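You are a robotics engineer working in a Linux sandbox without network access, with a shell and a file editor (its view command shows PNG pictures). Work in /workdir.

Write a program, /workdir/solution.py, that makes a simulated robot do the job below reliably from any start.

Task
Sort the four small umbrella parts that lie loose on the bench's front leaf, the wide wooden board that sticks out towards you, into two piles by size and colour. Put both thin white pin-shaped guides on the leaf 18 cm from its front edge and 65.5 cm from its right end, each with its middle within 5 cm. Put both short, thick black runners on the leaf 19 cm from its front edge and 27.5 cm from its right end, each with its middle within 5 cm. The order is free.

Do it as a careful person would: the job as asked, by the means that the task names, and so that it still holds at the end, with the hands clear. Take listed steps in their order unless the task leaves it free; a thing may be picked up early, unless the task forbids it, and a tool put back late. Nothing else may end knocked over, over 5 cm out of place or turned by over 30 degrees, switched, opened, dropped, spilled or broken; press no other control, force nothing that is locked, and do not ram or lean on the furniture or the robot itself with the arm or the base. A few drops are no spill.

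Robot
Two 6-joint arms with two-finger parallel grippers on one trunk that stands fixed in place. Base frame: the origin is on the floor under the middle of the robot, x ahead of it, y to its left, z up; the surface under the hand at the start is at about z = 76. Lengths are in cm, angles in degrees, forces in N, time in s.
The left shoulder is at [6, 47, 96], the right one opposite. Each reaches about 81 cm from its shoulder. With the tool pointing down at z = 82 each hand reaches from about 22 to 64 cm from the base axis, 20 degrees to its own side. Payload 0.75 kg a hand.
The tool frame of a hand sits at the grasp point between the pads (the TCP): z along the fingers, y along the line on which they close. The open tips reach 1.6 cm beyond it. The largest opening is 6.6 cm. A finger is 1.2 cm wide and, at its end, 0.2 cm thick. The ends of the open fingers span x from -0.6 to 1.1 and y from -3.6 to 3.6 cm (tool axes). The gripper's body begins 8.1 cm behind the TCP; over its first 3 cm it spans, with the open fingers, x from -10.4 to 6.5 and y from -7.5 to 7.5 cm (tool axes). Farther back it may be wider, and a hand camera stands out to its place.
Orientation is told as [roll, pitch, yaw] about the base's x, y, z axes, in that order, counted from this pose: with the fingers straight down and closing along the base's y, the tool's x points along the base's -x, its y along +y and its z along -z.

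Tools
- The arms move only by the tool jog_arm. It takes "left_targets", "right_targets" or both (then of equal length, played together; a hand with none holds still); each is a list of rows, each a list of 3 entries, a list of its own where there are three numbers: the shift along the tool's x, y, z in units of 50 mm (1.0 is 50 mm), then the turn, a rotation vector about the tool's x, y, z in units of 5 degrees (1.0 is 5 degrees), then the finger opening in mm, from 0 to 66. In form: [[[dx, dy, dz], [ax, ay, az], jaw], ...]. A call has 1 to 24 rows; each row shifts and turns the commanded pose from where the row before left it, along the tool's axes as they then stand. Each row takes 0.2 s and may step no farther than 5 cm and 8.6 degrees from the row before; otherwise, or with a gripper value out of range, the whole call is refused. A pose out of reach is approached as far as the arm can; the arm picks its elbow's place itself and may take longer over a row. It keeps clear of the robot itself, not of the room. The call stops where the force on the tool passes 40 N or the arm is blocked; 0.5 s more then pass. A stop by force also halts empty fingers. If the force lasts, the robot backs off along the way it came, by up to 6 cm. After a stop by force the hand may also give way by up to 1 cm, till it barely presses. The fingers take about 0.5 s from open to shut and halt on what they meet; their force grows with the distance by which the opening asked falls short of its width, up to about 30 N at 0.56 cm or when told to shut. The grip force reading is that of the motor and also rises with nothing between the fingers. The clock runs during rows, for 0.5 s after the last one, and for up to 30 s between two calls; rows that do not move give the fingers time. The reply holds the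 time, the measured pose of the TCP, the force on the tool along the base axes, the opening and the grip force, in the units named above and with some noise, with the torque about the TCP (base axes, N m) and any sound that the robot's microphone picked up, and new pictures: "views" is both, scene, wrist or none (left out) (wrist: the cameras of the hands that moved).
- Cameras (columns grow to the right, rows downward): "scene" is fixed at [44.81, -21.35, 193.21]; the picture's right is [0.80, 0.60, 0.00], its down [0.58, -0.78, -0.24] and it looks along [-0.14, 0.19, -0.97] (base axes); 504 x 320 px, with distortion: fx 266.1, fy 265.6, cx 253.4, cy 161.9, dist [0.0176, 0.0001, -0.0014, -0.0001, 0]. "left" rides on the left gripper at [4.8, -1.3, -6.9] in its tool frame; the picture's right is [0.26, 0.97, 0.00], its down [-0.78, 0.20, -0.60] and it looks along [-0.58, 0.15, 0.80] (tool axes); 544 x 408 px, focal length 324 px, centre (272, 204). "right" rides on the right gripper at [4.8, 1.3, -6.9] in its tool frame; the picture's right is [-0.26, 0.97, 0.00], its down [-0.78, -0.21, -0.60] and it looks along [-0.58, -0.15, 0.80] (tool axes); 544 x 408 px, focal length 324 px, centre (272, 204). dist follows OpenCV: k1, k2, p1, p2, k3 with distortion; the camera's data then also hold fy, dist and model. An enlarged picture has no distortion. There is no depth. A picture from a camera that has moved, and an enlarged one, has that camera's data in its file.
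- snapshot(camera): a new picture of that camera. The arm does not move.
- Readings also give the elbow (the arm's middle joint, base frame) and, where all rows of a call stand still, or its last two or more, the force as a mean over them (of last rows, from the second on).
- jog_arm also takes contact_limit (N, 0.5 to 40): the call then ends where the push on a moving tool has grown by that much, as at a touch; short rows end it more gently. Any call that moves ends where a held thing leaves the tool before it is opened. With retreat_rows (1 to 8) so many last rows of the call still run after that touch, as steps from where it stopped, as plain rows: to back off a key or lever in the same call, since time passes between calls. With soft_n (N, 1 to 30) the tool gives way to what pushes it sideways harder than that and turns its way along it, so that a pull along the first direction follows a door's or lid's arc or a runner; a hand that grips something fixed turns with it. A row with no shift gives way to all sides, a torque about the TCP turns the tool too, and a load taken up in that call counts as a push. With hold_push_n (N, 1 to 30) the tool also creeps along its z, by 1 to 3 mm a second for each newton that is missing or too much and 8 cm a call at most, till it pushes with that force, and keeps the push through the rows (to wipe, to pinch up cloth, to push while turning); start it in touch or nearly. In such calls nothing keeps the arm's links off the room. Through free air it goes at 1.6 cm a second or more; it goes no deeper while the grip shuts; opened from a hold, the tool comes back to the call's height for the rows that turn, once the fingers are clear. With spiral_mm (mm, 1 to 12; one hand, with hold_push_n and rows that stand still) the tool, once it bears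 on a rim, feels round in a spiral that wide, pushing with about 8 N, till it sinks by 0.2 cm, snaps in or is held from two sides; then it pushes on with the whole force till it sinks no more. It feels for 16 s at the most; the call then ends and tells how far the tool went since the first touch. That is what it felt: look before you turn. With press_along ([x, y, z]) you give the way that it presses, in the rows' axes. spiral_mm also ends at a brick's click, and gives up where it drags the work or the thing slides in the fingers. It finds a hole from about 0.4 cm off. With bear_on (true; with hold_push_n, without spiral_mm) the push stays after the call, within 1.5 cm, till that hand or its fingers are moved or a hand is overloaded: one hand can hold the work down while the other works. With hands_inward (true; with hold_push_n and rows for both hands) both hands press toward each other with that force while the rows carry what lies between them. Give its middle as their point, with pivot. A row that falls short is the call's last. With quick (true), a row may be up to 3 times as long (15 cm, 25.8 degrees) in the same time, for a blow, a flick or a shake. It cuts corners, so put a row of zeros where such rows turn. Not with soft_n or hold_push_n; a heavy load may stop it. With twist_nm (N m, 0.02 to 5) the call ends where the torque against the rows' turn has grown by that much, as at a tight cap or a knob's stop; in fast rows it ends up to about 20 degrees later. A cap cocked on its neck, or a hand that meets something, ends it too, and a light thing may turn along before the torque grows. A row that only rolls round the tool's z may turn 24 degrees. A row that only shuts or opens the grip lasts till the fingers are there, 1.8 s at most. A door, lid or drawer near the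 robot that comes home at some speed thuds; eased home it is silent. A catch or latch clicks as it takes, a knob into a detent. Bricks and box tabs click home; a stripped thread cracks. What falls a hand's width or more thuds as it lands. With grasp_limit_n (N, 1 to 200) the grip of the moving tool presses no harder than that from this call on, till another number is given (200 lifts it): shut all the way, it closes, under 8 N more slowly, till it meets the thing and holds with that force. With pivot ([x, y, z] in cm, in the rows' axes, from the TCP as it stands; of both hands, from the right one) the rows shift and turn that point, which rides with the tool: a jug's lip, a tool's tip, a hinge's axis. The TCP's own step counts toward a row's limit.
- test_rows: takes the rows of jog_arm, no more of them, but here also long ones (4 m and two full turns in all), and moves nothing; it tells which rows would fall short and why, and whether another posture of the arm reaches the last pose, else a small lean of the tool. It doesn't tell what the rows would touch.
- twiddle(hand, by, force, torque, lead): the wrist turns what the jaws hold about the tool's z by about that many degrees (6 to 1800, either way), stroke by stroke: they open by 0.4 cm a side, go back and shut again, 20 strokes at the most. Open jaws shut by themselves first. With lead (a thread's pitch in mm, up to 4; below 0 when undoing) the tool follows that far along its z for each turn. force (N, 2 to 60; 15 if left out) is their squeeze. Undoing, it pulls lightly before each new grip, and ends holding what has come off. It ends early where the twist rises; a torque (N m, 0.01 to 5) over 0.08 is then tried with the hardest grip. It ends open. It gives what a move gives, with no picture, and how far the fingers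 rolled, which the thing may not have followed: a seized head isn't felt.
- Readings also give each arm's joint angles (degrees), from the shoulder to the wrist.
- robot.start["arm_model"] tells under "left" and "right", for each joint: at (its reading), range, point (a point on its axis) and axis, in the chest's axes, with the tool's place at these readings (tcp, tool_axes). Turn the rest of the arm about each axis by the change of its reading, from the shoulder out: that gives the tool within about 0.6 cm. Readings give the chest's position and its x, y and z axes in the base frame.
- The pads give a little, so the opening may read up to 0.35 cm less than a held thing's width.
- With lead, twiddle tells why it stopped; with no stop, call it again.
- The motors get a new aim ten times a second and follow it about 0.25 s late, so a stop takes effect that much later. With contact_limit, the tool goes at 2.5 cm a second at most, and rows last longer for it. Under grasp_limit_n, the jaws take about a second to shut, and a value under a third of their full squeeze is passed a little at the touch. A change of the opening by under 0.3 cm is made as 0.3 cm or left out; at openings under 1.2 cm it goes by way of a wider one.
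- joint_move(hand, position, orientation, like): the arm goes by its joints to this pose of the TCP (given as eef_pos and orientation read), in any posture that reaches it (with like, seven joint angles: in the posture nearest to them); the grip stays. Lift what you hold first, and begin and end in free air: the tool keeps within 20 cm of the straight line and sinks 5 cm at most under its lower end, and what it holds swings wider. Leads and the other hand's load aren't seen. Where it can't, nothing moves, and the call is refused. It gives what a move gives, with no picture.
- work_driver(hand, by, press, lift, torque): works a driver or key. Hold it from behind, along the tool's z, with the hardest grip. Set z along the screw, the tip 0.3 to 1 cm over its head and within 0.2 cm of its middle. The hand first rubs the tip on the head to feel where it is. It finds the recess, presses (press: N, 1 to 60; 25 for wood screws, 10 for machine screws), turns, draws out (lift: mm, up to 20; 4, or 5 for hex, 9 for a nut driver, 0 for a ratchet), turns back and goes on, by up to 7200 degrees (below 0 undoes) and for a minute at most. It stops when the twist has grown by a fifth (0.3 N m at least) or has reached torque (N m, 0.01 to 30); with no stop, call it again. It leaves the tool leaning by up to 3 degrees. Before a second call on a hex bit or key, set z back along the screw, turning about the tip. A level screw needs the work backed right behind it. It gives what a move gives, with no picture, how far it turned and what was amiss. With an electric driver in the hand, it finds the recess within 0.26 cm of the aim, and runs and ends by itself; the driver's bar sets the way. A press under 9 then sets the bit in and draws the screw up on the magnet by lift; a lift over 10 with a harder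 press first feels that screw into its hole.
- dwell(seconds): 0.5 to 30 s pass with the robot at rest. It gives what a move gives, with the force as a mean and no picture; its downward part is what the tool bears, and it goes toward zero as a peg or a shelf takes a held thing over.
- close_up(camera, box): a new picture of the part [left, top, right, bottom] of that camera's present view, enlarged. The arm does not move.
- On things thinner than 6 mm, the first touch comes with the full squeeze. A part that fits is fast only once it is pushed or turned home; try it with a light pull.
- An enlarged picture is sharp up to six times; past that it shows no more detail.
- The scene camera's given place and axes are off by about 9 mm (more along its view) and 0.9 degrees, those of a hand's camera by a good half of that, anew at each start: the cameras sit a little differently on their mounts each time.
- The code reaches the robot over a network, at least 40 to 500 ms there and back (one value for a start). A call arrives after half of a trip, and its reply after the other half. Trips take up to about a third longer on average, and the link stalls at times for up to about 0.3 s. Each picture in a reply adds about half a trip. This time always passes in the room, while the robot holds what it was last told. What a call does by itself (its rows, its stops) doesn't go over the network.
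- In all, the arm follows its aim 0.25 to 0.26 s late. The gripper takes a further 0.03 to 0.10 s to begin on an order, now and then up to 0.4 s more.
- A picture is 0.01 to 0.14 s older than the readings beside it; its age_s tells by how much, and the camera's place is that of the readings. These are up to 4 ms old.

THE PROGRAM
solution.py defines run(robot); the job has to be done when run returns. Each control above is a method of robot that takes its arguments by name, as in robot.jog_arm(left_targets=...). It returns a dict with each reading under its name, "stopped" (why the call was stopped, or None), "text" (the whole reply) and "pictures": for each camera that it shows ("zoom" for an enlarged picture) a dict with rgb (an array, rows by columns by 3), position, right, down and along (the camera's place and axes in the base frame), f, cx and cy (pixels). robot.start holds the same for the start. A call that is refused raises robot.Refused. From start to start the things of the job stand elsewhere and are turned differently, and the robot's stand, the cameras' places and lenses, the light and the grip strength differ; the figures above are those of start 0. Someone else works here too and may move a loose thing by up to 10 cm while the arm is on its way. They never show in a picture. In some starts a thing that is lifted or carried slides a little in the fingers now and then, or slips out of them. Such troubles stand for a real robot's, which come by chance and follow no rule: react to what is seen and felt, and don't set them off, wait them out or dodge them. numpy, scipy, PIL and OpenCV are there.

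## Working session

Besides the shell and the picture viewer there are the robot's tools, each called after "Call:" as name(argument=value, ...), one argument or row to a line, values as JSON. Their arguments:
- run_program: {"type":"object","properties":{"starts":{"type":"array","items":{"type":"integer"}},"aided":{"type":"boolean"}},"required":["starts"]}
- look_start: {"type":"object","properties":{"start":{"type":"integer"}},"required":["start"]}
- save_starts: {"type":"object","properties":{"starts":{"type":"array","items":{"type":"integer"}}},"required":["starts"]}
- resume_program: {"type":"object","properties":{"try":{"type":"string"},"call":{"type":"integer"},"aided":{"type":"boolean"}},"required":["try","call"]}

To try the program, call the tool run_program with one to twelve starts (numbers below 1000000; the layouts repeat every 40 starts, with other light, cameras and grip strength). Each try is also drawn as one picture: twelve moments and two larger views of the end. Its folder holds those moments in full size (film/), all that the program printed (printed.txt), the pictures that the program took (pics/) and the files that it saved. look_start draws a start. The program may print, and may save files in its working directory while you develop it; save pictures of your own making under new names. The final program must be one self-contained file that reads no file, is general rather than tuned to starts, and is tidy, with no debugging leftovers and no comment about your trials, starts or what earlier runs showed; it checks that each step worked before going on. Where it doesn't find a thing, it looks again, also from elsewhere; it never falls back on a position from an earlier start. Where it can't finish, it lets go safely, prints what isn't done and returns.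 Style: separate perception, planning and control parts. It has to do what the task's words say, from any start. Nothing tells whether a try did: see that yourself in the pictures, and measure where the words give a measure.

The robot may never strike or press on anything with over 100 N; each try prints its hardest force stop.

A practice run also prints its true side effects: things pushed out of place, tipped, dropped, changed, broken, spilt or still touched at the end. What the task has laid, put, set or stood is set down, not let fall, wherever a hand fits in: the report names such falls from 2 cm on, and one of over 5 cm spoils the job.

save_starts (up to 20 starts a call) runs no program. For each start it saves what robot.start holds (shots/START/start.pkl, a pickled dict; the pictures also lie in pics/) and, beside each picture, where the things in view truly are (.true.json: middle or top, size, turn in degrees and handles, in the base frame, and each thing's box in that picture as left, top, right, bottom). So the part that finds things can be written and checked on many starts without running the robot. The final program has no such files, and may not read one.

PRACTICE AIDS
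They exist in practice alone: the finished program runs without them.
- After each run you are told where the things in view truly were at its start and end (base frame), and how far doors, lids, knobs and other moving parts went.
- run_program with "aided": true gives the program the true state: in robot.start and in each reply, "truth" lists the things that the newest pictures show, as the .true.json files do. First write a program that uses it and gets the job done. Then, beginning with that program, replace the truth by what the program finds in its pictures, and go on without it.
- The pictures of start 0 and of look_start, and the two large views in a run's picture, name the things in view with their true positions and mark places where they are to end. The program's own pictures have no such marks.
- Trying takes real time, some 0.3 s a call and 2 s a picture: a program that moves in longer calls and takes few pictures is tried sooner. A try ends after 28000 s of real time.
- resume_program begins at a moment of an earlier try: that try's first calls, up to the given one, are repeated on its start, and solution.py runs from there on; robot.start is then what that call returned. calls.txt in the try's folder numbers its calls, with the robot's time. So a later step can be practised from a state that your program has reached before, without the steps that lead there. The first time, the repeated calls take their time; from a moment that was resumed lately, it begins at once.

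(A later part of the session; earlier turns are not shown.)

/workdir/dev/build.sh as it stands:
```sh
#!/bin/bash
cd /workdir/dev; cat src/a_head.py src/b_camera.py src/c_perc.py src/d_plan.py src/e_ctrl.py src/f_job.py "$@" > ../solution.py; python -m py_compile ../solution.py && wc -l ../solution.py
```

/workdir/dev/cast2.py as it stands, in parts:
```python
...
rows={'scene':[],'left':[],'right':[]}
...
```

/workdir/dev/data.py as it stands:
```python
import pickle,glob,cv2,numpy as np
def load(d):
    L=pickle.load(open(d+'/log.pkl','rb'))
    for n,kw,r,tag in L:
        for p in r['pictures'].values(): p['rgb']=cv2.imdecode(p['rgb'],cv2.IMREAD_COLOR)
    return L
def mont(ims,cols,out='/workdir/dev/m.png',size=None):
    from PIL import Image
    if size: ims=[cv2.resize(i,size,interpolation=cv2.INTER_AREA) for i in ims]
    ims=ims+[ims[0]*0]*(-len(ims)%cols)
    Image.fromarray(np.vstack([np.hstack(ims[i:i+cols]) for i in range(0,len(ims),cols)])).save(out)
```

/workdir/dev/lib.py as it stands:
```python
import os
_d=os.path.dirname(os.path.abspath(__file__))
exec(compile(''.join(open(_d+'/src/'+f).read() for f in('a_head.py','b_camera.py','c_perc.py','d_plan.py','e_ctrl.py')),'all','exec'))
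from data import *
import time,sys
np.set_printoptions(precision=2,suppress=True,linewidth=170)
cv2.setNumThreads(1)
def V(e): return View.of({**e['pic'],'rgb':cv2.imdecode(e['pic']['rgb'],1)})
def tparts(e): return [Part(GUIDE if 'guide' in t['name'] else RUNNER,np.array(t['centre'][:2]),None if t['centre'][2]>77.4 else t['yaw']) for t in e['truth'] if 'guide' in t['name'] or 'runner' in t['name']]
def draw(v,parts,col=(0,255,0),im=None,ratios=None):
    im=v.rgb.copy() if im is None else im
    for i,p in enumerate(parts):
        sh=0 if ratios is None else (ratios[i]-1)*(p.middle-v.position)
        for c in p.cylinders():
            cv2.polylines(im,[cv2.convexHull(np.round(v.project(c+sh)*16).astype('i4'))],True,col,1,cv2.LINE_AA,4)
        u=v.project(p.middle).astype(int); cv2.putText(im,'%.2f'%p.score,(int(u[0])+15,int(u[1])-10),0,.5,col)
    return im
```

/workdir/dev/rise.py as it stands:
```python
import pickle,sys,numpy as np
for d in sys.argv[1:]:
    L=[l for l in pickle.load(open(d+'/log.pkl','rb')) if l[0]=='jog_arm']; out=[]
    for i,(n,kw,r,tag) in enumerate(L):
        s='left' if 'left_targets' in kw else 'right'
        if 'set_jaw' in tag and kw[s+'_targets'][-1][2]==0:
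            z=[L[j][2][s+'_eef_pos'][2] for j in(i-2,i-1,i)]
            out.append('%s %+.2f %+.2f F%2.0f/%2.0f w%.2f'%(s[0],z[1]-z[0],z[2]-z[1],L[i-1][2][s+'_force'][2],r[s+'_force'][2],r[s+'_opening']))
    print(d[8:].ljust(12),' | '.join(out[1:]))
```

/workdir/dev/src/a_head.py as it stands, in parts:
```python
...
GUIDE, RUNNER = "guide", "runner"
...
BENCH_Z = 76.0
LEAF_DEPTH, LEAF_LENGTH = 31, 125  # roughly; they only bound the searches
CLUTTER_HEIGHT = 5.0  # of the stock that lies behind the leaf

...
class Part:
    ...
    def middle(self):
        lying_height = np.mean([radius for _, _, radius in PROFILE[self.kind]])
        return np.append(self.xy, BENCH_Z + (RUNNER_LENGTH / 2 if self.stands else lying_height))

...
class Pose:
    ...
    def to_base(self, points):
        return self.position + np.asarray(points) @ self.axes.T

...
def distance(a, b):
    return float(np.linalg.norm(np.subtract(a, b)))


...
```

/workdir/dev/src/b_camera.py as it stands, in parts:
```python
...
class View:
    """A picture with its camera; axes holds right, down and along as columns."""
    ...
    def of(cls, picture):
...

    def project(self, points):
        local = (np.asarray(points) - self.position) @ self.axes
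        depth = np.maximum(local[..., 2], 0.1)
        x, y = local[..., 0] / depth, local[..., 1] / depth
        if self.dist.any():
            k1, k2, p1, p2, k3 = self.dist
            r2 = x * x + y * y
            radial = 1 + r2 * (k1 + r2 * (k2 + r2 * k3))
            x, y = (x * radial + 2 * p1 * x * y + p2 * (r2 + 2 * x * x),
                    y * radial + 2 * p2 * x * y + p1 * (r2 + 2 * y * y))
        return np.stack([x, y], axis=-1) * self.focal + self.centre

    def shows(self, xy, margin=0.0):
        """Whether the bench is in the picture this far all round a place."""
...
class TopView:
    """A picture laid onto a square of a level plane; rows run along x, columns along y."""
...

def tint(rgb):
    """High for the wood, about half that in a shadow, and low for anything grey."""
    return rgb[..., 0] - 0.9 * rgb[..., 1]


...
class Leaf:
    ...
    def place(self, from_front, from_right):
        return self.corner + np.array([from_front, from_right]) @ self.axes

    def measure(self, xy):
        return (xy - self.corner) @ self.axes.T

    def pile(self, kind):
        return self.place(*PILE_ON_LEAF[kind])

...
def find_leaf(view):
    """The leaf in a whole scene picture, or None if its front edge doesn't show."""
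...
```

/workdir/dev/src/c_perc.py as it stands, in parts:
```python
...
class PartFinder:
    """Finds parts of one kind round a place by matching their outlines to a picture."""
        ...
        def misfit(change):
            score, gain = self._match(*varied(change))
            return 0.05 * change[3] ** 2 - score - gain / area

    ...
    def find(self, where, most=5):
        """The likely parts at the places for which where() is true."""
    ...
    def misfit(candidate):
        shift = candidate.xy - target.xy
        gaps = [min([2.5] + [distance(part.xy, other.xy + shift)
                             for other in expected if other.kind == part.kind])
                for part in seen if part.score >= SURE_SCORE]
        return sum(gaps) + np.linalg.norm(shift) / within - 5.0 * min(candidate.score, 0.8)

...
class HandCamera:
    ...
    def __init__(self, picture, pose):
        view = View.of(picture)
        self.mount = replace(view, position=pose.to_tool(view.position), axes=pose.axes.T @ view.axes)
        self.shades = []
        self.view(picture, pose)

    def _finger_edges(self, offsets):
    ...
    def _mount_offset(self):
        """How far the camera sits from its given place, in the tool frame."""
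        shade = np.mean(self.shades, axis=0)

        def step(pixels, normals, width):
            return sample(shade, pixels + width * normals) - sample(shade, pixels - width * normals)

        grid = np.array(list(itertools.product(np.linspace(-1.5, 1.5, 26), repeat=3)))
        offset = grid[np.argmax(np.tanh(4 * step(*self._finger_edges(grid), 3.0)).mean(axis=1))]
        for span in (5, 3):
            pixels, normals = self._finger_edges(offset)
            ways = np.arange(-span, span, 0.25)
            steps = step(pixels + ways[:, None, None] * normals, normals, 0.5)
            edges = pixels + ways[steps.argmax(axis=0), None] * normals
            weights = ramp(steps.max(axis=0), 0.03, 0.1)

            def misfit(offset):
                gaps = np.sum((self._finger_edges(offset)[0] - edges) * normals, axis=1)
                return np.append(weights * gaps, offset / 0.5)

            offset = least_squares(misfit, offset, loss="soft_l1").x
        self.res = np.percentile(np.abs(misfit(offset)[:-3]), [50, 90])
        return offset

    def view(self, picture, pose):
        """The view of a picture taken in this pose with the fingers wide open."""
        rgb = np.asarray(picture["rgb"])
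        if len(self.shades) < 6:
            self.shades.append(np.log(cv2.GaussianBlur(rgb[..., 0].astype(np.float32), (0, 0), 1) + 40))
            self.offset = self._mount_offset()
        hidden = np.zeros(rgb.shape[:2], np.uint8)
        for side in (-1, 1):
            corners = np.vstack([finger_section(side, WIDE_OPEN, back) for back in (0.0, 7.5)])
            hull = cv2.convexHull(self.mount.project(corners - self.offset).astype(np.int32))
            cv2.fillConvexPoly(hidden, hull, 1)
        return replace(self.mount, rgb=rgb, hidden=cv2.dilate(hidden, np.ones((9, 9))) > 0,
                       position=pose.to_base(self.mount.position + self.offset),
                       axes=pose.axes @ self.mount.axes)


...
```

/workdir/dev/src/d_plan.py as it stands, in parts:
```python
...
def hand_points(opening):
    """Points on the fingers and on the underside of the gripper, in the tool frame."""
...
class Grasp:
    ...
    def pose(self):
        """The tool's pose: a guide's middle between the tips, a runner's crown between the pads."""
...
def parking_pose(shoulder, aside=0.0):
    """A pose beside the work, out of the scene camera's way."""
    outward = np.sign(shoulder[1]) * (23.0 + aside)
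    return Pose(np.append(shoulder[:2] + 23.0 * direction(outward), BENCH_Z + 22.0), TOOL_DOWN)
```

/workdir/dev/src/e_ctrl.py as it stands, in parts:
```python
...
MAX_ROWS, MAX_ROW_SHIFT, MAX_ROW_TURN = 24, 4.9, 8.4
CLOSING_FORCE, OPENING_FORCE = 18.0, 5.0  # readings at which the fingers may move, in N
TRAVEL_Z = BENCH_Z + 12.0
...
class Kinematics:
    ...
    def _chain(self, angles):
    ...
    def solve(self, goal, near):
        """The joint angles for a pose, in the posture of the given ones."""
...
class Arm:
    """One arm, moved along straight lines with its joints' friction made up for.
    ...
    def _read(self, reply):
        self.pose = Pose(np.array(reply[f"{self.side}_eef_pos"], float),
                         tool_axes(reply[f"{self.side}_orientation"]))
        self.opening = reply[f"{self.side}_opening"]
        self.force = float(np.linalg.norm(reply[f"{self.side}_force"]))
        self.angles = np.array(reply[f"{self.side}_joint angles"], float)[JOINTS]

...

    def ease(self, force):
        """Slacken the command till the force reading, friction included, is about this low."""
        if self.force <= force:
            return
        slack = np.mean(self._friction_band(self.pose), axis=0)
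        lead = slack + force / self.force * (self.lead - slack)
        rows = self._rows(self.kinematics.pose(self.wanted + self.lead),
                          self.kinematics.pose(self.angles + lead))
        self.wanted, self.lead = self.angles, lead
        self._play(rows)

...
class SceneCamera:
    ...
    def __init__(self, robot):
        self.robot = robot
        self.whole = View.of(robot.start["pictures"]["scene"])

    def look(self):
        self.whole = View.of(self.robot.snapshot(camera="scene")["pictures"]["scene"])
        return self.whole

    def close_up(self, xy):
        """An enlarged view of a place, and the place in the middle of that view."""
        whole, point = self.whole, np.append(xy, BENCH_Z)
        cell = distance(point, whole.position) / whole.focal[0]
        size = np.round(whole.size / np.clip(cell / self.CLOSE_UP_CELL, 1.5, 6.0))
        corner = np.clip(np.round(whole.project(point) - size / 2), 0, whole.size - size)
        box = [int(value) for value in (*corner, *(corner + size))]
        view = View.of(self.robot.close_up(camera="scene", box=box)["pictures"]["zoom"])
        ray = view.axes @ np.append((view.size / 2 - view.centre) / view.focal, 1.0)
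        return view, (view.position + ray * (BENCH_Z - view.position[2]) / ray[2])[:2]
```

Call:
save_starts(
  starts=[160,161,162,163,164,165,166,167,168,169,170,171,172,173,174,175,176,177,178,179],
)

```text
shots/160: start.pkl, pics/000_scene.true.json, pics/000_right.true.json, pics/000_left.true.json
shots/161: start.pkl, pics/000_scene.true.json, pics/000_right.true.json, pics/000_left.true.json
shots/162: start.pkl, pics/000_scene.true.json, pics/000_right.true.json, pics/000_left.true.json
shots/163: start.pkl, pics/000_scene.true.json, pics/000_right.true.json, pics/000_left.true.json
shots/164: start.pkl, pics/000_scene.true.json, pics/000_right.true.json, pics/000_left.true.json
shots/165: start.pkl, pics/000_scene.true.json, pics/000_right.true.json, pics/000_left.true.json
shots/166: start.pkl, pics/000_scene.true.json, pics/000_right.true.json, pics/000_left.true.json
shots/167: start.pkl, pics/000_scene.true.json, pics/000_right.true.json, pics/000_left.true.json
shots/168: start.pkl, pics/000_scene.true.json, pics/000_right.true.json, pics/000_left.true.json
shots/169: start.pkl, pics/000_scene.true.json, pics/000_right.true.json, pics/000_left.true.json
shots/170: start.pkl, pics/000_scene.true.json, pics/000_right.true.json, pics/000_left.true.json
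shots/171: start.pkl, pics/000_scene.true.json, pics/000_right.true.json, pics/000_left.true.json
shots/172: start.pkl, pics/000_scene.true.json, pics/000_right.true.json, pics/000_left.true.json
shots/173: start.pkl, pics/000_scene.true.json, pics/000_right.true.json, pics/000_left.true.json
shots/174: start.pkl, pics/000_scene.true.json, pics/000_right.true.json, pics/000_left.true.json
shots/175: start.pkl, pics/000_scene.true.json, pics/000_right.true.json, pics/000_left.true.json
shots/176: start.pkl, pics/000_scene.true.json, pics/000_right.true.json, pics/000_left.true.json
shots/177: start.pkl, pics/000_scene.true.json, pics/000_right.true.json, pics/000_left.true.json
shots/178: start.pkl, pics/000_scene.true.json, pics/000_right.true.json, pics/000_left.true.json
shots/179: start.pkl, pics/000_scene.true.json, pics/000_right.true.json, pics/000_left.true.json
```

Call:
save_starts(
  starts=[200,201,202,203,204,205,206,207,208,209,210,211,212,213,214,215,216,217,218,219],
)

```text
shots/200: start.pkl, pics/000_scene.true.json, pics/000_right.true.json, pics/000_left.true.json
shots/201: start.pkl, pics/000_scene.true.json, pics/000_right.true.json, pics/000_left.true.json
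shots/202: start.pkl, pics/000_scene.true.json, pics/000_right.true.json, pics/000_left.true.json
shots/203: start.pkl, pics/000_scene.true.json, pics/000_right.true.json, pics/000_left.true.json
shots/204: start.pkl, pics/000_scene.true.json, pics/000_right.true.json, pics/000_left.true.json
shots/205: start.pkl, pics/000_scene.true.json, pics/000_right.true.json, pics/000_left.true.json
shots/206: start.pkl, pics/000_scene.true.json, pics/000_right.true.json, pics/000_left.true.json
shots/207: start.pkl, pics/000_scene.true.json, pics/000_right.true.json, pics/000_left.true.json
shots/208: start.pkl, pics/000_scene.true.json, pics/000_right.true.json, pics/000_left.true.json
shots/209: start.pkl, pics/000_scene.true.json, pics/000_right.true.json, pics/000_left.true.json
shots/210: start.pkl, pics/000_scene.true.json, pics/000_right.true.json, pics/000_left.true.json
shots/211: start.pkl, pics/000_scene.true.json, pics/000_right.true.json, pics/000_left.true.json
shots/212: start.pkl, pics/000_scene.true.json, pics/000_right.true.json, pics/000_left.true.json
shots/213: start.pkl, pics/000_scene.true.json, pics/000_right.true.json, pics/000_left.true.json
shots/214: start.pkl, pics/000_scene.true.json, pics/000_right.true.json, pics/000_left.true.json
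shots/215: start.pkl, pics/000_scene.true.json, pics/000_right.true.json, pics/000_left.true.json
shots/216: start.pkl, pics/000_scene.true.json, pics/000_right.true.json, pics/000_left.true.json
shots/217: start.pkl, pics/000_scene.true.json, pics/000_right.true.json, pics/000_left.true.json
shots/218: start.pkl, pics/000_scene.true.json, pics/000_right.true.json, pics/000_left.true.json
shots/219: start.pkl, pics/000_scene.true.json, pics/000_right.true.json, pics/000_left.true.json
```

Call:
save_starts(
  starts=[240,241,242,243,244,245,246,247,248,249,250,251,252,253,254,255,256,257,258,259],
)

```text
shots/240: start.pkl, pics/000_scene.true.json, pics/000_right.true.json, pics/000_left.true.json
shots/241: start.pkl, pics/000_scene.true.json, pics/000_right.true.json, pics/000_left.true.json
shots/242: start.pkl, pics/000_scene.true.json, pics/000_right.true.json, pics/000_left.true.json
shots/243: start.pkl, pics/000_scene.true.json, pics/000_right.true.json, pics/000_left.true.json
shots/244: start.pkl, pics/000_scene.true.json, pics/000_right.true.json, pics/000_left.true.json
shots/245: start.pkl, pics/000_scene.true.json, pics/000_right.true.json, pics/000_left.true.json
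shots/246: start.pkl, pics/000_scene.true.json, pics/000_right.true.json, pics/000_left.true.json
shots/247: start.pkl, pics/000_scene.true.json, pics/000_right.true.json, pics/000_left.true.json
shots/248: start.pkl, pics/000_scene.true.json, pics/000_right.true.json, pics/000_left.true.json
shots/249: start.pkl, pics/000_scene.true.json, pics/000_right.true.json, pics/000_left.true.json
shots/250: start.pkl, pics/000_scene.true.json, pics/000_right.true.json, pics/000_left.true.json
shots/251: start.pkl, pics/000_scene.true.json, pics/000_right.true.json, pics/000_left.true.json
shots/252: start.pkl, pics/000_scene.true.json, pics/000_right.true.json, pics/000_left.true.json
shots/253: start.pkl, pics/000_scene.true.json, pics/000_right.true.json, pics/000_left.true.json
shots/254: start.pkl, pics/000_scene.true.json, pics/000_right.true.json, pics/000_left.true.json
shots/255: start.pkl, pics/000_scene.true.json, pics/000_right.true.json, pics/000_left.true.json
shots/256: start.pkl, pics/000_scene.true.json, pics/000_right.true.json, pics/000_left.true.json
shots/257: start.pkl, pics/000_scene.true.json, pics/000_right.true.json, pics/000_left.true.json
shots/258: start.pkl, pics/000_scene.true.json, pics/000_right.true.json, pics/000_left.true.json
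shots/259: start.pkl, pics/000_scene.true.json, pics/000_right.true.json, pics/000_left.true.json
```

Call:
save_starts(
  starts=[280,281,282,283,284,285,286,287,288,289,290,291,292,293,294,295,296,297,298,299],
)

```text
shots/280: start.pkl, pics/000_scene.true.json, pics/000_right.true.json, pics/000_left.true.json
shots/281: start.pkl, pics/000_scene.true.json, pics/000_right.true.json, pics/000_left.true.json
shots/282: start.pkl, pics/000_scene.true.json, pics/000_right.true.json, pics/000_left.true.json
shots/283: start.pkl, pics/000_scene.true.json, pics/000_right.true.json, pics/000_left.true.json
shots/284: start.pkl, pics/000_scene.true.json, pics/000_right.true.json, pics/000_left.true.json
shots/285: start.pkl, pics/000_scene.true.json, pics/000_right.true.json, pics/000_left.true.json
shots/286: start.pkl, pics/000_scene.true.json, pics/000_right.true.json, pics/000_left.true.json
shots/287: start.pkl, pics/000_scene.true.json, pics/000_right.true.json, pics/000_left.true.json
shots/288: start.pkl, pics/000_scene.true.json, pics/000_right.true.json, pics/000_left.true.json
shots/289: start.pkl, pics/000_scene.true.json, pics/000_right.true.json, pics/000_left.true.json
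shots/290: start.pkl, pics/000_scene.true.json, pics/000_right.true.json, pics/000_left.true.json
shots/291: start.pkl, pics/000_scene.true.json, pics/000_right.true.json, pics/000_left.true.json
shots/292: start.pkl, pics/000_scene.true.json, pics/000_right.true.json, pics/000_left.true.json
shots/293: start.pkl, pics/000_scene.true.json, pics/000_right.true.json, pics/000_left.true.json
shots/294: start.pkl, pics/000_scene.true.json, pics/000_right.true.json, pics/000_left.true.json
shots/295: start.pkl, pics/000_scene.true.json, pics/000_right.true.json, pics/000_left.true.json
shots/296: start.pkl, pics/000_scene.true.json, pics/000_right.true.json, pics/000_left.true.json
shots/297: start.pkl, pics/000_scene.true.json, pics/000_right.true.json, pics/000_left.true.json
shots/298: start.pkl, pics/000_scene.true.json, pics/000_right.true.json, pics/000_left.true.json
shots/299: start.pkl, pics/000_scene.true.json, pics/000_right.true.json, pics/000_left.true.json
```

Call:
save_starts(
  starts=[320,321,322,323,324,325,326,327,328,329,330,331,332,333,334,335,336,337,338,339],
)

```text
shots/320: start.pkl, pics/000_scene.true.json, pics/000_right.true.json, pics/000_left.true.json
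shots/321: start.pkl, pics/000_scene.true.json, pics/000_right.true.json, pics/000_left.true.json
shots/322: start.pkl, pics/000_scene.true.json, pics/000_right.true.json, pics/000_left.true.json
shots/323: start.pkl, pics/000_scene.true.json, pics/000_right.true.json, pics/000_left.true.json
shots/324: start.pkl, pics/000_scene.true.json, pics/000_right.true.json, pics/000_left.true.json
shots/325: start.pkl, pics/000_scene.true.json, pics/000_right.true.json, pics/000_left.true.json
shots/326: start.pkl, pics/000_scene.true.json, pics/000_right.true.json, pics/000_left.true.json
shots/327: start.pkl, pics/000_scene.true.json, pics/000_right.true.json, pics/000_left.true.json
shots/328: start.pkl, pics/000_scene.true.json, pics/000_right.true.json, pics/000_left.true.json
shots/329: start.pkl, pics/000_scene.true.json, pics/000_right.true.json, pics/000_left.true.json
shots/330: start.pkl, pics/000_scene.true.json, pics/000_right.true.json, pics/000_left.true.json
shots/331: start.pkl, pics/000_scene.true.json, pics/000_right.true.json, pics/000_left.true.json
shots/332: start.pkl, pics/000_scene.true.json, pics/000_right.true.json, pics/000_left.true.json
shots/333: start.pkl, pics/000_scene.true.json, pics/000_right.true.json, pics/000_left.true.json
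shots/334: start.pkl, pics/000_scene.true.json, pics/000_right.true.json, pics/000_left.true.json
shots/335: start.pkl, pics/000_scene.true.json, pics/000_right.true.json, pics/000_left.true.json
shots/336: start.pkl, pics/000_scene.true.json, pics/000_right.true.json, pics/000_left.true.json
shots/337: start.pkl, pics/000_scene.true.json, pics/000_right.true.json, pics/000_left.true.json
shots/338: start.pkl, pics/000_scene.true.json, pics/000_right.true.json, pics/000_left.true.json
shots/339: start.pkl, pics/000_scene.true.json, pics/000_right.true.json, pics/000_left.true.json
```

```bash
cd /workdir/dev; cat >> cast2.py <<'EOF'
ims=[]
def pic(s,c):
    return np.asarray(pickle.load(open(f'../shots/{int(s)}/start.pkl','rb'))['pictures'][c]['rgb'])
for c,r in rows.items():
    r=np.array(r); cast=r[:,10]-r[:,11]
    noise=np.array([np.median(np.abs(cv2.Laplacian(pic(s,c)[...,1].astype('f4'),-1,ksize=3))) for s in r[:,0]])/r[:,6]
    pick=[*np.argsort(cast)[[0,1,-2,-1]],*np.argsort(r[:,6])[[0,1,-2,-1]],*np.argsort(noise)[[0,1,-2,-1]]]
    print(c,r[pick,0].astype(int))
    for i in pick:
        im=cv2.resize(pic(r[i,0],c),(252,170),interpolation=cv2.INTER_AREA); cv2.putText(im,str(int(r[i,0])),(2,14),0,.5,(0,255,0)); ims.append(im)
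mont(ims,6)
EOF
python cast2.py
```

```text
scene shown min 0.5725
 med [ 55.3   54.75  57.53 131.41  88.02  64.5    0.     0.05   0.41  -0.32]
 neutral pct [-0.82 -0.05  0.06  0.2  -0.06 -0.01  0.13  0.43]
 wood pct [-0.27  0.33  0.47  0.61 -0.49 -0.42 -0.21  0.04]
 diff pct [ 0.31  0.35  0.4   0.46  0.54 -0.51 -0.44 -0.37 -0.3  -0.24]
[[ 84.     0.81  29.63  66.95 102.81  70.05  91.94  96.12  -0.82   0.43  -0.27   0.04]
 [337.     1.    56.38  60.32  68.53 141.08 108.82  96.09  -0.07   0.13   0.26  -0.12]
 [293.     1.    65.06  53.31  50.03 140.23  76.44  50.37   0.2   -0.06   0.61  -0.42]]
left shown min 0.20625
 med [ 24.63  22.05  21.01 130.05  85.02  58.28   0.12  -0.05   0.43  -0.38]
 neutral pct [-0.16  0.01  0.25  0.33 -0.23 -0.15  0.07  0.11]
 wood pct [ 0.24  0.38  0.51  0.54 -0.55 -0.48 -0.32 -0.26]
 diff pct [ 0.17  0.23  0.32  0.39  0.46 -0.44 -0.41 -0.34 -0.29 -0.26]
[[ 52.     0.42  14.12  16.57  18.5   96.52  76.    57.5   -0.16   0.11   0.24  -0.28]
 [242.     0.4   26.07  28.13  30.24 122.32  91.61  70.51  -0.08   0.07   0.29  -0.26]
 [176.     0.4   15.07  13.19  11.74 108.79  65.52  37.77   0.13  -0.12   0.51  -0.55]]
right shown min 0.135625
 med [ 23.42  21.92  21.53 135.32  86.76  59.11   0.05  -0.01   0.43  -0.37]
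 neutral pct [-0.11 -0.04  0.18  0.34 -0.22 -0.13  0.07  0.13]
 wood pct [ 0.34  0.37  0.51  0.59 -0.54 -0.47 -0.31 -0.25]
 diff pct [ 0.25  0.3   0.38  0.43  0.47 -0.49 -0.42 -0.36 -0.3  -0.24]
[[209.     0.28  28.01  19.97  16.05 132.79  73.44  42.82   0.34  -0.22   0.59  -0.54]
 [  3.     0.36  13.97  10.43   8.46 101.36  56.04  34.21   0.29  -0.21   0.59  -0.49]
 [176.     0.32  20.55  17.6   15.41 139.48  82.27  49.07   0.15  -0.13   0.53  -0.52]]
scene [ 84 337  48 293  47 291 252 249 249 246  51  47]
left [ 52 242 282 176   6 176  95 210  91  58 169  14]
right [339 134   3 209   3 208  97 165 169 128  11   3]
```

View /workdir/dev/m.png

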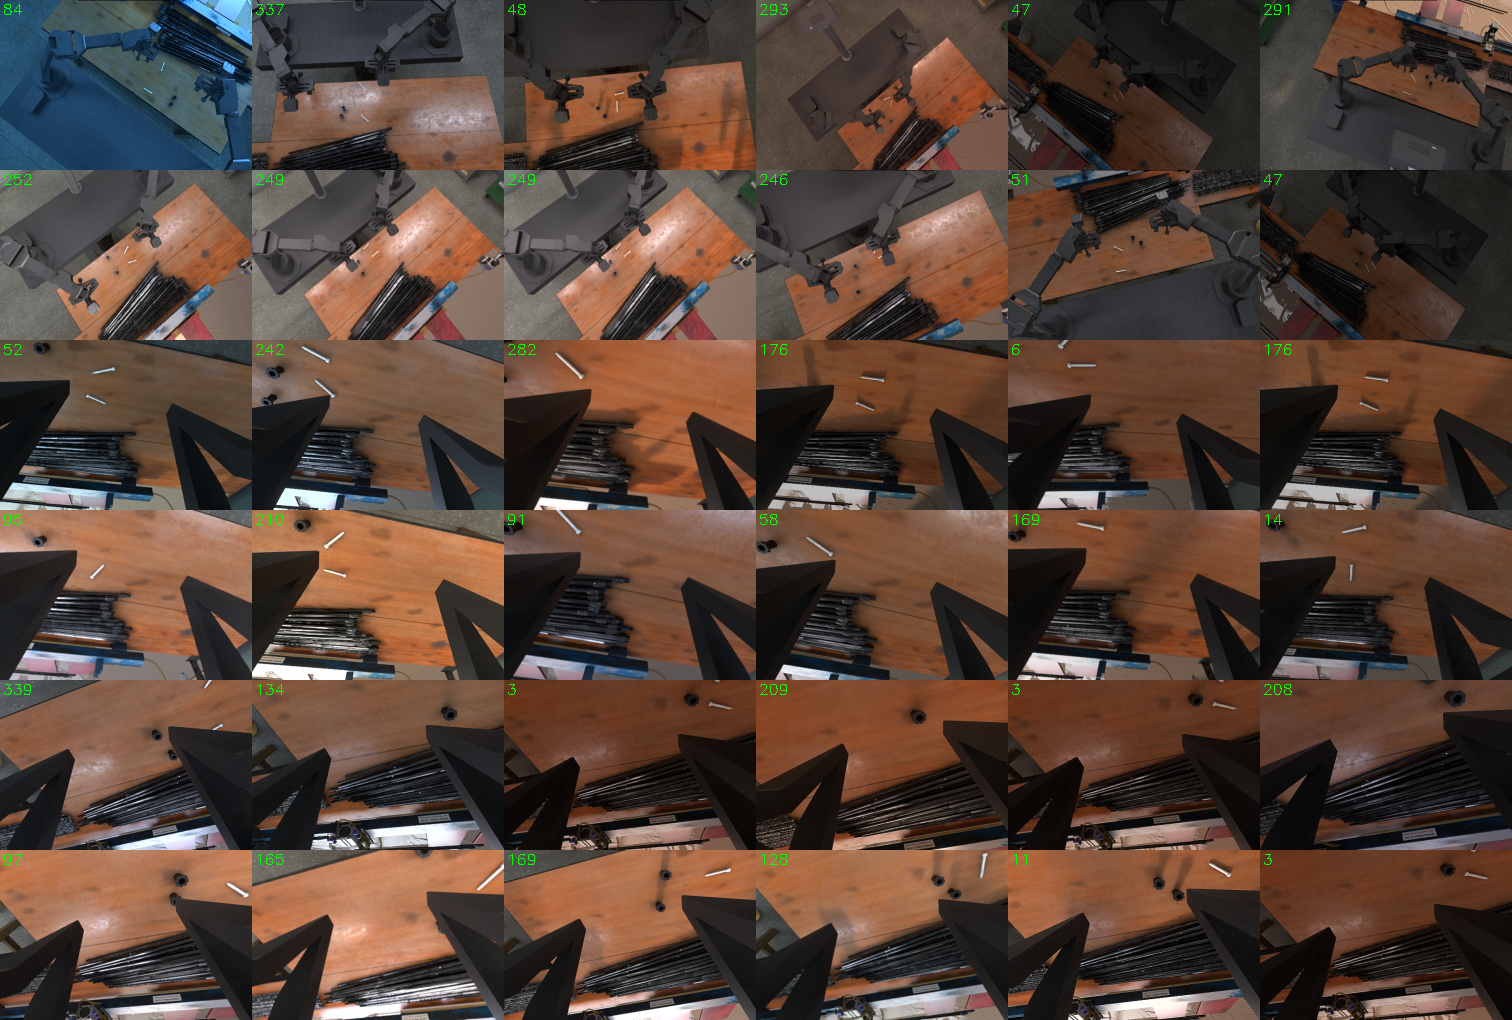

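```bash
cd /workdir/dev; python - <<'EOF'
import re
def sub(f,a,b):
    s=open(f).read(); assert s.count(a)==1,(f,a); open(f,'w').write(s.replace(a,b))
sub('src/a_head.py','''CLUTTER_HEIGHT = 5.0''','''WOOD_COLOUR = (132.0, 87.0, 61.0)  # as a camera without a colour cast shows it
WORK_STRIP = (32.0, 50.0)  # the range of x in which the hands work: mostly bare wood
CLUTTER_HEIGHT = 5.0''')
sub('src/b_camera.py','''    def project(self, points):
''','''    def balanced(self, gains):
        """The view with its channels scaled; what was overexposed doesn't turn red."""
        return replace(self, rgb=np.minimum(self.rgb * gains, 255.0 * gains[1]).astype(np.float32))

    def project(self, points):
''')
sub('src/b_camera.py','''def tint(rgb):
''','''def colour_gains(view):
    """The gains that undo a camera's brightness and colour cast, judged by the bench's wood."""
    top = TopView(view, middle=(np.mean(WORK_STRIP), 0.0), reach=40.0, cell=0.5)
    wood = top.rgb[top.shown & (np.digitize(top.places[..., 0], WORK_STRIP) == 1)]
    return WOOD_COLOUR / np.maximum(np.median(np.vstack([wood, WOOD_COLOUR]), axis=0), 1.0)


def tint(rgb):
''')
sub('src/c_perc.py','''        self.shades = []
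        self.view(picture, pose)
''','''        self.shades, self.offset = [], np.zeros(3)
        self.gains = colour_gains(self._raw_view(picture, pose))
''')
sub('src/c_perc.py','''        self.res = np.percentile(np.abs(misfit(offset)[:-3]), [50, 90])
''','')
sub('src/c_perc.py','''        """The view of a picture taken in this pose with the fingers wide open."""
''','''        """The view of a picture taken in this pose with the fingers wide open."""
        return self._raw_view(picture, pose).balanced(self.gains)

    def _raw_view(self, picture, pose):
''')
sub('src/e_ctrl.py','''        self.whole = View.of(robot.start["pictures"]["scene"])

    def look(self):
        self.whole = View.of(self.robot.snapshot(camera="scene")["pictures"]["scene"])
        return self.whole
''','''        self.whole = View.of(robot.start["pictures"]["scene"])
        self.gains = colour_gains(self.whole)

    def look(self):
        self.whole = View.of(self.robot.snapshot(camera="scene")["pictures"]["scene"])
        self.gains = colour_gains(self.whole)
        return self.whole.balanced(self.gains)
''')
sub('src/e_ctrl.py','''        return view, (view.position + ray * (BENCH_Z - view.position[2]) / ray[2])[:2]''','''        middle = view.position + ray * (BENCH_Z - view.position[2]) / ray[2]
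        return view.balanced(self.gains), middle[:2]''')
EOF
cat > ev11.py <<'EOF'
from lib import *
import json
from multiprocessing import Pool
ids=sorted(int(os.path.basename(d)) for d in glob.glob('../shots/*'))
def f(s):
    st=pickle.load(open(f'../shots/{s}/start.pkl','rb')); v=View.of(st['pictures']['scene']); g=colour_gains(v); v=v.balanced(g)
    T=json.load(open(f'../shots/{s}/pics/000_scene.true.json')); T=T if isinstance(T,list) else T['things']
    t=[t for t in T if 'leaf' in t['name']][0]; c=np.array((t.get('top') or t.get('centre'))[:2])
    leaf=find_leaf(v)
    if leaf is None: return [s,0,99,99,*g]
    return [s,leaf.end_shows,distance(leaf.pile(GUIDE),c+[4,3]),distance(leaf.pile(RUNNER),c+[5,-35]),*g]
R=np.array(Pool(8).map(f,ids)); print(len(R),np.percentile(R[:,2:],[0,50,95,100],axis=0)); print(R[(R[:,1]==0)|(R[:,2:4].max(1)>3.5)])
EOF
python ev11.py; cat ev1.py; python rise.py ../runs/014_start5[67]
```

```text
from lib import *
D=pickle.load(open('ds.pkl','rb'))
R=[];ims=[];leaves={}
t0=time.time();M={}
for e in D:
    if e['cam']=='scene' and e['tag']=='look': leaves[e['run']]=find_leaf(V(e))
Z=[e for e in D if e['cam']=='zoom'][::int(sys.argv[1])]
tops={e['run']:[t['top'] for t in e['truth'] if 'leaf' in t['name']][0] for e in D if e['call']=='start'}
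for e in Z:
    v=V(e); T=tparts(e); leaf=leaves[e['run']]; top=tops[e['run']]; corner=np.array([top[0]-14,top[1]-62.5])
    ray=v.axes@np.append((v.size/2-v.centre)/v.focal,1); mid=(v.position+ray*(76-v.position[2])/ray[2])[:2]
    bad=False;allp=[]
    for k in(GUIDE,RUNNER):
        F=[s.part for s in PartFinder(v,k,mid,23,0.1).find(leaf.is_free)]; allp+=F
        for t in T:
            if t.kind==k and v.shows(leaf.place(*(t.xy-corner)),4) and not any(distance(leaf.measure(p.xy),t.xy-corner)<1.8 for p in F): print('missed',e['run'],e['i'],k); bad=True
        for p in F:
            err=min([leaf.measure(p.xy)-(t.xy-corner) for t in T if t.kind==k]+[np.array([9,9])],key=np.linalg.norm); d=np.linalg.norm(err)
            R.append((k,d<1.8,v.shows(p.xy,3),p.score,p.stands,p.alts))
            if d<1.8 and v.shows(p.xy,3) and distance(p.xy,leaf.pile(k))<4: M[e['run'],k]=err
            if (d<1.8)!=(p.score>.55) and v.shows(p.xy,3) or (k==RUNNER and d<1.8 and not p.stands and v.shows(p.xy,3)): bad=True
    if bad: ims.append(cv2.resize(draw(v,allp),(504,320)))
print(len(Z),(time.time()-t0)/len(Z))
for k in(GUIDE,RUNNER):
    print(k,'true',np.percentile([r[3] for r in R if r[0]==k and r[1] and r[2]],[0,2,10,50,100]),'false',np.sort([r[3] for r in R if r[0]==k and not r[1]])[::-1][:15])
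    print(np.array([v for (r,kk),v in M.items() if kk==k]).T)
print(np.percentile([r[5][0]-max(r[5][1:3]) for r in R if r[0]==RUNNER and r[1] and r[2]],[0,2,10,50,100]),np.percentile([r[5][3] for r in R if r[0]==RUNNER and r[1] and r[2]],[0,2,10,50,100]))
print(len(ims)); ims and mont(ims[:12],3)
014_start56  r -2.76 -0.04 F 5/ 2 w1.88 | l +0.04 +0.02 F 4/ 5 w0.38 | l -0.03 -0.04 F12/ 8 w0.38 | r +0.08 +0.13 F 2/ 2 w1.94 | r +0.10 +0.10 F 3/ 2 w1.94 | l +0.00 +0.05 F 7/ 4 w0.38 | l +0.00 -0.05 F10/10 w0.38
014_start57  l -0.04 +0.00 F 7/ 9 w0.39 | r +0.01 +0.03 F 4/ 4 w2.00 | r +0.00 +0.04 F 4/ 3 w0.39 | r +0.10 +0.02 F 1/ 2 w1.98 | r +0.01 +0.06 F 1/ 3 w1.98 | l +0.00 -0.05 F13/14 w0.39 | l +0.11 +0.01 F 3/ 4 w0.39 | l -0.01 -0.05 F12/12 w0.39multiprocessing.pool.RemoteTraceback: 
"""
Traceback (most recent call last):
  File "/workdir/dev/ev11.py", line 8, in f
    t=[t for t in T if 'leaf' in t['name']][0]; c=np.array((t.get('top') or t.get('centre'))[:2])
      ~~~~~~~~~~~~~~~~~~~~~~~~~~~~~~~~~~~~~^^^
IndexError: list index out of range
"""

The above exception was the direct cause of the following exception:

Traceback (most recent call last):
  File "/workdir/dev/ev11.py", line 12, in <module>
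    R=np.array(Pool(8).map(f,ids)); print(len(R),np.percentile(R[:,2:],[0,50,95,100],axis=0)); print(R[(R[:,1]==0)|(R[:,2:4].max(1)>3.5)])
               ~~~~~~~~~~~^^^^^^^
IndexError: list index out of range
```

```bash
cd /workdir/dev; sed -i "s#T=json.load(open(f'../shots/{s}/pics/000_scene.true.json')); T=T if isinstance(T,list) else T\['things'\]#T=[json.load(open(f)) for f in glob.glob(f'../shots/{s}/pics/*.true.json')]; T=sum([t if isinstance(t,list) else t['things'] for t in T],[])#" ev11.py; python ev11.py
cat > pick.py <<'EOF'
import pickle,sys,numpy as np
for d in sys.argv[1:]:
    L=[l for l in pickle.load(open(d+'/log.pkl','rb')) if l[0]=='jog_arm']; cur=[]
    for i,(n,kw,r,tag) in enumerate(L):
        s='left' if 'left_targets' in kw else 'right'
        if 'pick_up' in tag: cur.append((tag.split('/')[tag.split('/').index('pick_up')+1][:4],r[s+'_eef_pos'][2],r[s+'_force'],r[s+'_opening'],r[s+'_orientation']))
        elif cur:
            if cur[-1][3]<1 and any(c[0]=='ease' for c in cur):
                lost=any(L[j][2]['stopped'] for j in range(i,min(i+3,len(L))))
                print(d[8:],np.round(cur[-1][4]),'LOST'*lost,' '.join('%s %.2f (%.0f,%.0f)'%(c[0][:2],c[1]-76,np.hypot(*c[2][:2]),c[2][2]) for c in cur))
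            cur=[]
EOF
python pick.py ../runs/01[234]_start*
```

```text
012_start43 [   0.    0. -112.]  mo 5.92 (24,1) lo 1.93 (10,12) lo 1.93 (10,16) ea 1.93 (7,15) _s 1.88 (14,10)
012_start44 [ -6. -28.   7.]  mo 6.38 (27,2) lo 2.00 (26,7) lo 2.00 (23,7) ea 2.05 (30,4) _s 2.11 (8,2)
012_start46 [ -1.  -0. -33.]  mo 5.92 (19,1) lo 1.92 (1,10) lo 1.90 (7,17) ea 1.90 (4,18) _s 1.84 (6,12)
013_start48 [  0.  -0. -86.]  mo 5.86 (18,3) lo 1.71 (5,11) lo 1.71 (6,18) ea 1.71 (6,17) _s 1.73 (7,10)
013_start50 [  0. -12. -95.]  mo 6.02 (23,2) lo 1.85 (23,5) lo 1.85 (21,9) ea 1.81 (9,10) _s 1.81 (3,8)
014_start52 [ -0. -17. 114.]  mo 5.87 (24,2) lo 1.81 (22,4) lo 1.66 (6,5) lo 1.47 (11,7) lo 1.46 (17,11) ea 1.46 (10,9) _s 1.47 (12,7)
014_start52 [  0. -16. -50.]  mo 6.02 (23,1) lo 1.65 (21,5) lo 1.49 (6,5) lo 1.48 (20,7) ea 1.48 (22,5) _s 1.44 (18,5)
014_start54 [ -0. -25.   3.]  mo 5.97 (21,3) lo 1.99 (22,6) lo 1.98 (21,10) ea 1.99 (16,8) _s 1.95 (20,5)
014_start54 [ -1. -29. -13.]  mo 6.11 (21,4) lo 2.15 (27,6) lo 2.14 (28,10) ea 2.15 (26,4) _s 2.17 (8,3)
014_start55 [ -4. -12.  13.]  mo 6.27 (25,1) lo 1.81 (24,4) lo 1.75 (23,6) ea 1.75 (10,5) _s 1.69 (9,4)
014_start56 [   2.  -28. -106.] LOST mo 6.10 (6,5) lo 2.29 (24,10) lo 2.29 (24,11) ea 2.33 (15,4) _s 2.35 (1,5)
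014_start56 [ -1. -29. -22.]  mo 6.24 (21,4) lo 1.74 (26,4) lo 1.59 (9,4) lo 1.49 (13,7) lo 1.49 (27,11) ea 1.49 (25,7) _s 1.54 (7,4)
014_start57 [ -0. -25.  46.]  mo 6.10 (25,2) lo 1.95 (28,5) lo 1.95 (29,8) ea 1.95 (21,4) _s 1.99 (24,3)
014_start57 [ -5. -32. -12.] LOST mo 6.23 (24,2) lo 1.93 (25,6) lo 1.94 (27,7) ea 2.05 (25,3) _s 2.06 (22,4)multiprocessing.pool.RemoteTraceback: 
"""
Traceback (most recent call last):
  File "/workdir/dev/ev11.py", line 8, in f
    t=[t for t in T if 'leaf' in t['name']][0]; c=np.array((t.get('top') or t.get('centre'))[:2])
      ~~~~~~~~~~~~~~~~~~~~~~~~~~~~~~~~~~~~~^^^
IndexError: list index out of range
"""

The above exception was the direct cause of the following exception:

Traceback (most recent call last):
  File "/workdir/dev/ev11.py", line 12, in <module>
    R=np.array(Pool(8).map(f,ids)); print(len(R),np.percentile(R[:,2:],[0,50,95,100],axis=0)); print(R[(R[:,1]==0)|(R[:,2:4].max(1)>3.5)])
               ~~~~~~~~~~~^^^^^^^
IndexError: list index out of range
```

```bash
cd /workdir/dev; cat > edit.py <<'EOF'
def sub(f,a,b):
    f='/workdir/dev/src/'+f+'.py'; s=open(f).read(); assert s.count(a)==1,(f,a,s.count(a)); open(f,'w').write(s.replace(a,b))
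EOF
python - <<'EOF'
from edit import sub
sub('e_ctrl','CLOSING_FORCE, OPENING_FORCE = 18.0, 5.0  # readings at which the fingers may move, in N','CLOSING_PUSH, OPENING_PUSH = 16.0, 2.5  # on the bench while the fingers move, as read, in N')
sub('e_ctrl','''self.force = float(np.linalg.norm(reply[f"{self.side}_force"]))''','''self.push = reply[f"{self.side}_force"][2]''')
sub('e_ctrl','''    def ease(self, force):
        """Slacken the command till the force reading, friction included, is about this low."""
        if self.force <= force:''','''    def ease(self, push):
        """Slacken the command till the hand bears down no harder than about this."""
        if self.push <= push:''')
sub('e_ctrl','force / self.force *','push / self.push *')
s=open('src/f_job.py').read().replace('_FORCE','_PUSH'); open('src/f_job.py','w').write(s)
EOF
sed -i "s#glob.glob(f'../shots/{s}/pics/\*.true.json')#sum([glob.glob(f'../shots/{s%40+40*k}/pics/*.true.json') for k in range(5)],[])#" ev11.py; python ev11.py
cat > ev1.py <<'EOF'
from lib import *
from multiprocessing import Pool
D=pickle.load(open('ds.pkl','rb'))
BAL=int(sys.argv[1]); leaves={};G={}
for e in D:
    if e['cam']=='scene' and e['tag']=='look': G[e['run']]=colour_gains(V(e)) if BAL else np.ones(3); leaves[e['run']]=find_leaf(V(e).balanced(G[e['run']]))
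Z=[e for e in D if e['cam']=='zoom']
tops={e['run']:[t['top'] for t in e['truth'] if 'leaf' in t['name']][0] for e in D if e['call']=='start'}
def f(i):
    e=Z[i]; R=[]
    v=V(e).balanced(G[e['run']]); T=tparts(e); leaf=leaves[e['run']]; top=tops[e['run']]; corner=np.array([top[0]-14,top[1]-62.5])
    ray=v.axes@np.append((v.size/2-v.centre)/v.focal,1); mid=(v.position+ray*(76-v.position[2])/ray[2])[:2]
    for k in(GUIDE,RUNNER):
        F=PartFinder(v,k,mid,23,0.1).find(leaf.is_free)
        for t in T:
            if t.kind==k and v.shows(leaf.place(*(t.xy-corner)),4) and not any(distance(leaf.measure(p.xy),t.xy-corner)<1.8 for p in F): print('missed',e['run'],e['i'],k)
        for p in F:
            d=min([distance(leaf.measure(p.xy),t.xy-corner) for t in T if t.kind==k]+[9])
            R.append((k,d<1.8,v.shows(p.xy,3),p.score,p.stands))
    return R
R=sum(Pool(8).map(f,range(len(Z))),[])
for k in(GUIDE,RUNNER):
    print(k,'true',np.percentile([r[3] for r in R if r[0]==k and r[1] and r[2]],[0,2,10,50,100]),'false',np.sort([r[3] for r in R if r[0]==k and not r[1] and r[2]])[::-1][:10], sum(r[0]==RUNNER and r[1] and r[2] and not r[4] for r in R))
EOF
python ev1.py 0; python ev1.py 1
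```

```text
180 [[  0.05   0.21   0.69   0.68   0.61]
 [  1.7    1.81   1.01   1.     0.98]
 [ 63.21  62.89   1.25   1.21   1.23]
 [134.89 134.57   2.15   2.29   2.4 ]]
[[  1.     0.    60.2   58.97   0.93   0.95   0.99]
 [  3.     0.    63.19  62.87   1.34   1.31   1.23]
 [ 13.     0.    59.81  58.84   0.99   0.99   0.93]
 [ 43.     0.    59.95  59.24   1.08   1.12   1.13]
 [ 53.     0.    65.    64.7    1.03   1.01   0.95]
 [ 55.     0.    57.52  57.28   0.79   0.78   0.8 ]
 [ 58.     0.    55.85  55.17   1.04   1.03   1.  ]
 [ 81.     1.   134.89 134.57   1.27   1.24   1.22]
 [ 86.     1.     3.76   3.63   0.91   0.92   0.88]
 [ 91.     0.    71.29  71.29   1.13   1.08   0.98]
 [ 92.     1.     4.11   3.38   1.05   0.99   0.9 ]
 [ 93.     0.    99.    99.     1.07   1.07   1.03]
 [ 97.     1.     3.94   3.72   0.92   0.85   0.73]
 [123.     0.    60.03  59.28   1.1    1.07   0.99]
 [128.     1.     3.26   3.51   0.92   0.95   1.  ]
 [133.     0.    60.23  59.18   1.01   0.99   0.96]
 [137.     1.     3.63   3.59   0.91   0.85   0.78]
 [138.     0.    65.81  65.29   1.09   1.03   0.92]
 [161.     1.     2.62   3.57   1.07   1.08   1.12]
 [203.     1.     3.83   3.83   1.13   1.12   1.12]
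 [204.     1.     3.94   3.49   0.91   0.88   0.86]
 [205.     1.     5.83   5.8    1.07   1.04   1.  ]
 [243.     1.   100.33  99.91   1.03   1.01   1.01]
 [253.     1.   132.36 131.95   1.07   0.99   0.9 ]
 [254.     1.     3.67   3.73   1.1    1.14   1.18]
 [255.     1.     3.54   3.35   1.27   1.23   1.15]
 [281.     0.    63.61  63.27   0.98   1.02   1.14]
 [291.     1.   101.28 100.8    1.31   1.34   1.34]
 [293.     1.     4.67   4.74   0.99   1.17   1.25]
 [294.     1.    61.63  61.61   1.19   1.17   1.12]
 [330.     1.     3.84   3.4    0.91   0.94   0.9 ]
 [331.     1.     4.31   4.25   1.02   0.98   0.96]
 [338.     0.    58.82  57.35   1.31   1.27   1.24]
 [339.     1.     4.13   4.47   1.     1.03   1.  ]]
guide true [0.81 0.81 0.83 0.88 0.91] false [] 0
runner true [0.81 0.84 0.91 0.96 1.  ] false [] 0
guide true [0.81 0.82 0.83 0.88 0.91] false [] 0
runner true [0.81 0.84 0.9  0.96 1.  ] false [] 0
```

```bash
cd /workdir/dev; cat > ev12.py <<'EOF'
from lib import *
import json
from multiprocessing import Pool
ids=sorted(int(os.path.basename(d)) for d in glob.glob('../shots/*'))
def f(s):
    st=pickle.load(open(f'../shots/{s}/start.pkl','rb')); v=View.of(st['pictures']['scene'])
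    T=[json.load(open(f)) for f in sum([glob.glob(f'../shots/{s%40+40*k}/pics/*.true.json') for k in range(5)],[])]; T=sum([t if isinstance(t,list) else t['things'] for t in T],[])
    t=[t for t in T if 'leaf' in t['name']][0]; c=np.array(t['top'][:2])+[-14,-62.5]
    class Rb: start=st
    out=[s,*v.position]
    end=np.array([[c[0]+a,c[1],76] for a in np.arange(1.5,28,.5)]); px=v.project(end); ins=np.all((px>3)&(px<v.size-4),1); out.append(ins.sum()/2)
    for aside in(0,25):
        a=Arm(Rb,'right'); q=a.kinematics.solve(parking_pose(a.shoulder,aside),a.angles); pose,_,pts=a.kinematics._chain(q)
        P=np.vstack([np.linspace(p,q_,12) for p,q_ in zip(pts[:-1],pts[1:])]+[np.linspace(pts[-1],pose.position,8),pose.to_base(hand_points(6.6)[-18:]*[.7,.7,1.2])])
        def hid(X):
            r=X-v.position; r/=np.linalg.norm(r,axis=1,keepdims=True); d=P-v.position
            return np.linalg.norm(np.cross(r[:,None],d[None]),axis=-1).min(1)<4
        g=np.array([[c[0]+a,c[1]+b,76] for a in np.arange(1,29) for b in range(0,60)])
        out+=[(ins&~hid(end)).sum()/2,hid(g).sum()]
    return out
R=np.array(Pool(8).map(f,ids)); print(np.percentile(R[:,1:],[0,5,50,95,100],axis=0)); print(R[np.argsort(R[:,5])[:12]]); print(R[np.argsort(-R[:,6])[:5]])
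EOF
python ev12.py
```

```text
[[-23.15 -40.76 163.76  13.    13.     0.    13.     0.  ]
 [ -9.67 -16.74 190.62  26.5   26.5    0.    26.5    0.  ]
 [ 52.7   10.47 196.32  26.5   26.5    0.    26.5    0.  ]
 [ 75.67  37.44 232.43  26.5   26.5    0.    26.5    0.  ]
 [ 91.89  67.65 233.68  26.5   26.5    0.    26.5    0.  ]]
[[ 59.    30.51 -12.6  195.65  13.    13.     0.    13.     0.  ]
 [207.    28.29 -10.15 196.29  13.    13.     0.    13.     0.  ]
 [208.    -0.41   7.29 193.46  21.5   21.5    0.    21.5    0.  ]
 [126.    29.84 -13.65 196.44  25.    25.     0.    25.     0.  ]
 [203.    28.69   4.49 199.69  25.    25.     0.    25.     0.  ]
 [130.    12.94 -13.63 193.84  26.    26.     0.    26.     0.  ]
 [  2.    68.6   21.55 193.36  26.5   26.5    0.    26.5    0.  ]
 [  0.    44.81 -21.35 193.21  26.5   26.5    0.    26.5    0.  ]
 [  8.    71.31  20.16 190.61  26.5   26.5    0.    26.5    0.  ]
 [  9.    60.74  19.9  195.72  26.5   26.5    0.    26.5    0.  ]
 [ 10.    41.72  14.18 200.42  26.5   26.5    0.    26.5    0.  ]
 [  1.   -13.83  -1.66 229.16  26.5   26.5    0.    26.5    0.  ]]
[[  0.    44.81 -21.35 193.21  26.5   26.5    0.    26.5    0.  ]
 [  1.   -13.83  -1.66 229.16  26.5   26.5    0.    26.5    0.  ]
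 [  2.    68.6   21.55 193.36  26.5   26.5    0.    26.5    0.  ]
 [  3.    10.94   9.57 199.43  26.5   26.5    0.    26.5    0.  ]
 [  4.    65.43  33.92 192.31  26.5   26.5    0.    26.5    0.  ]]
```

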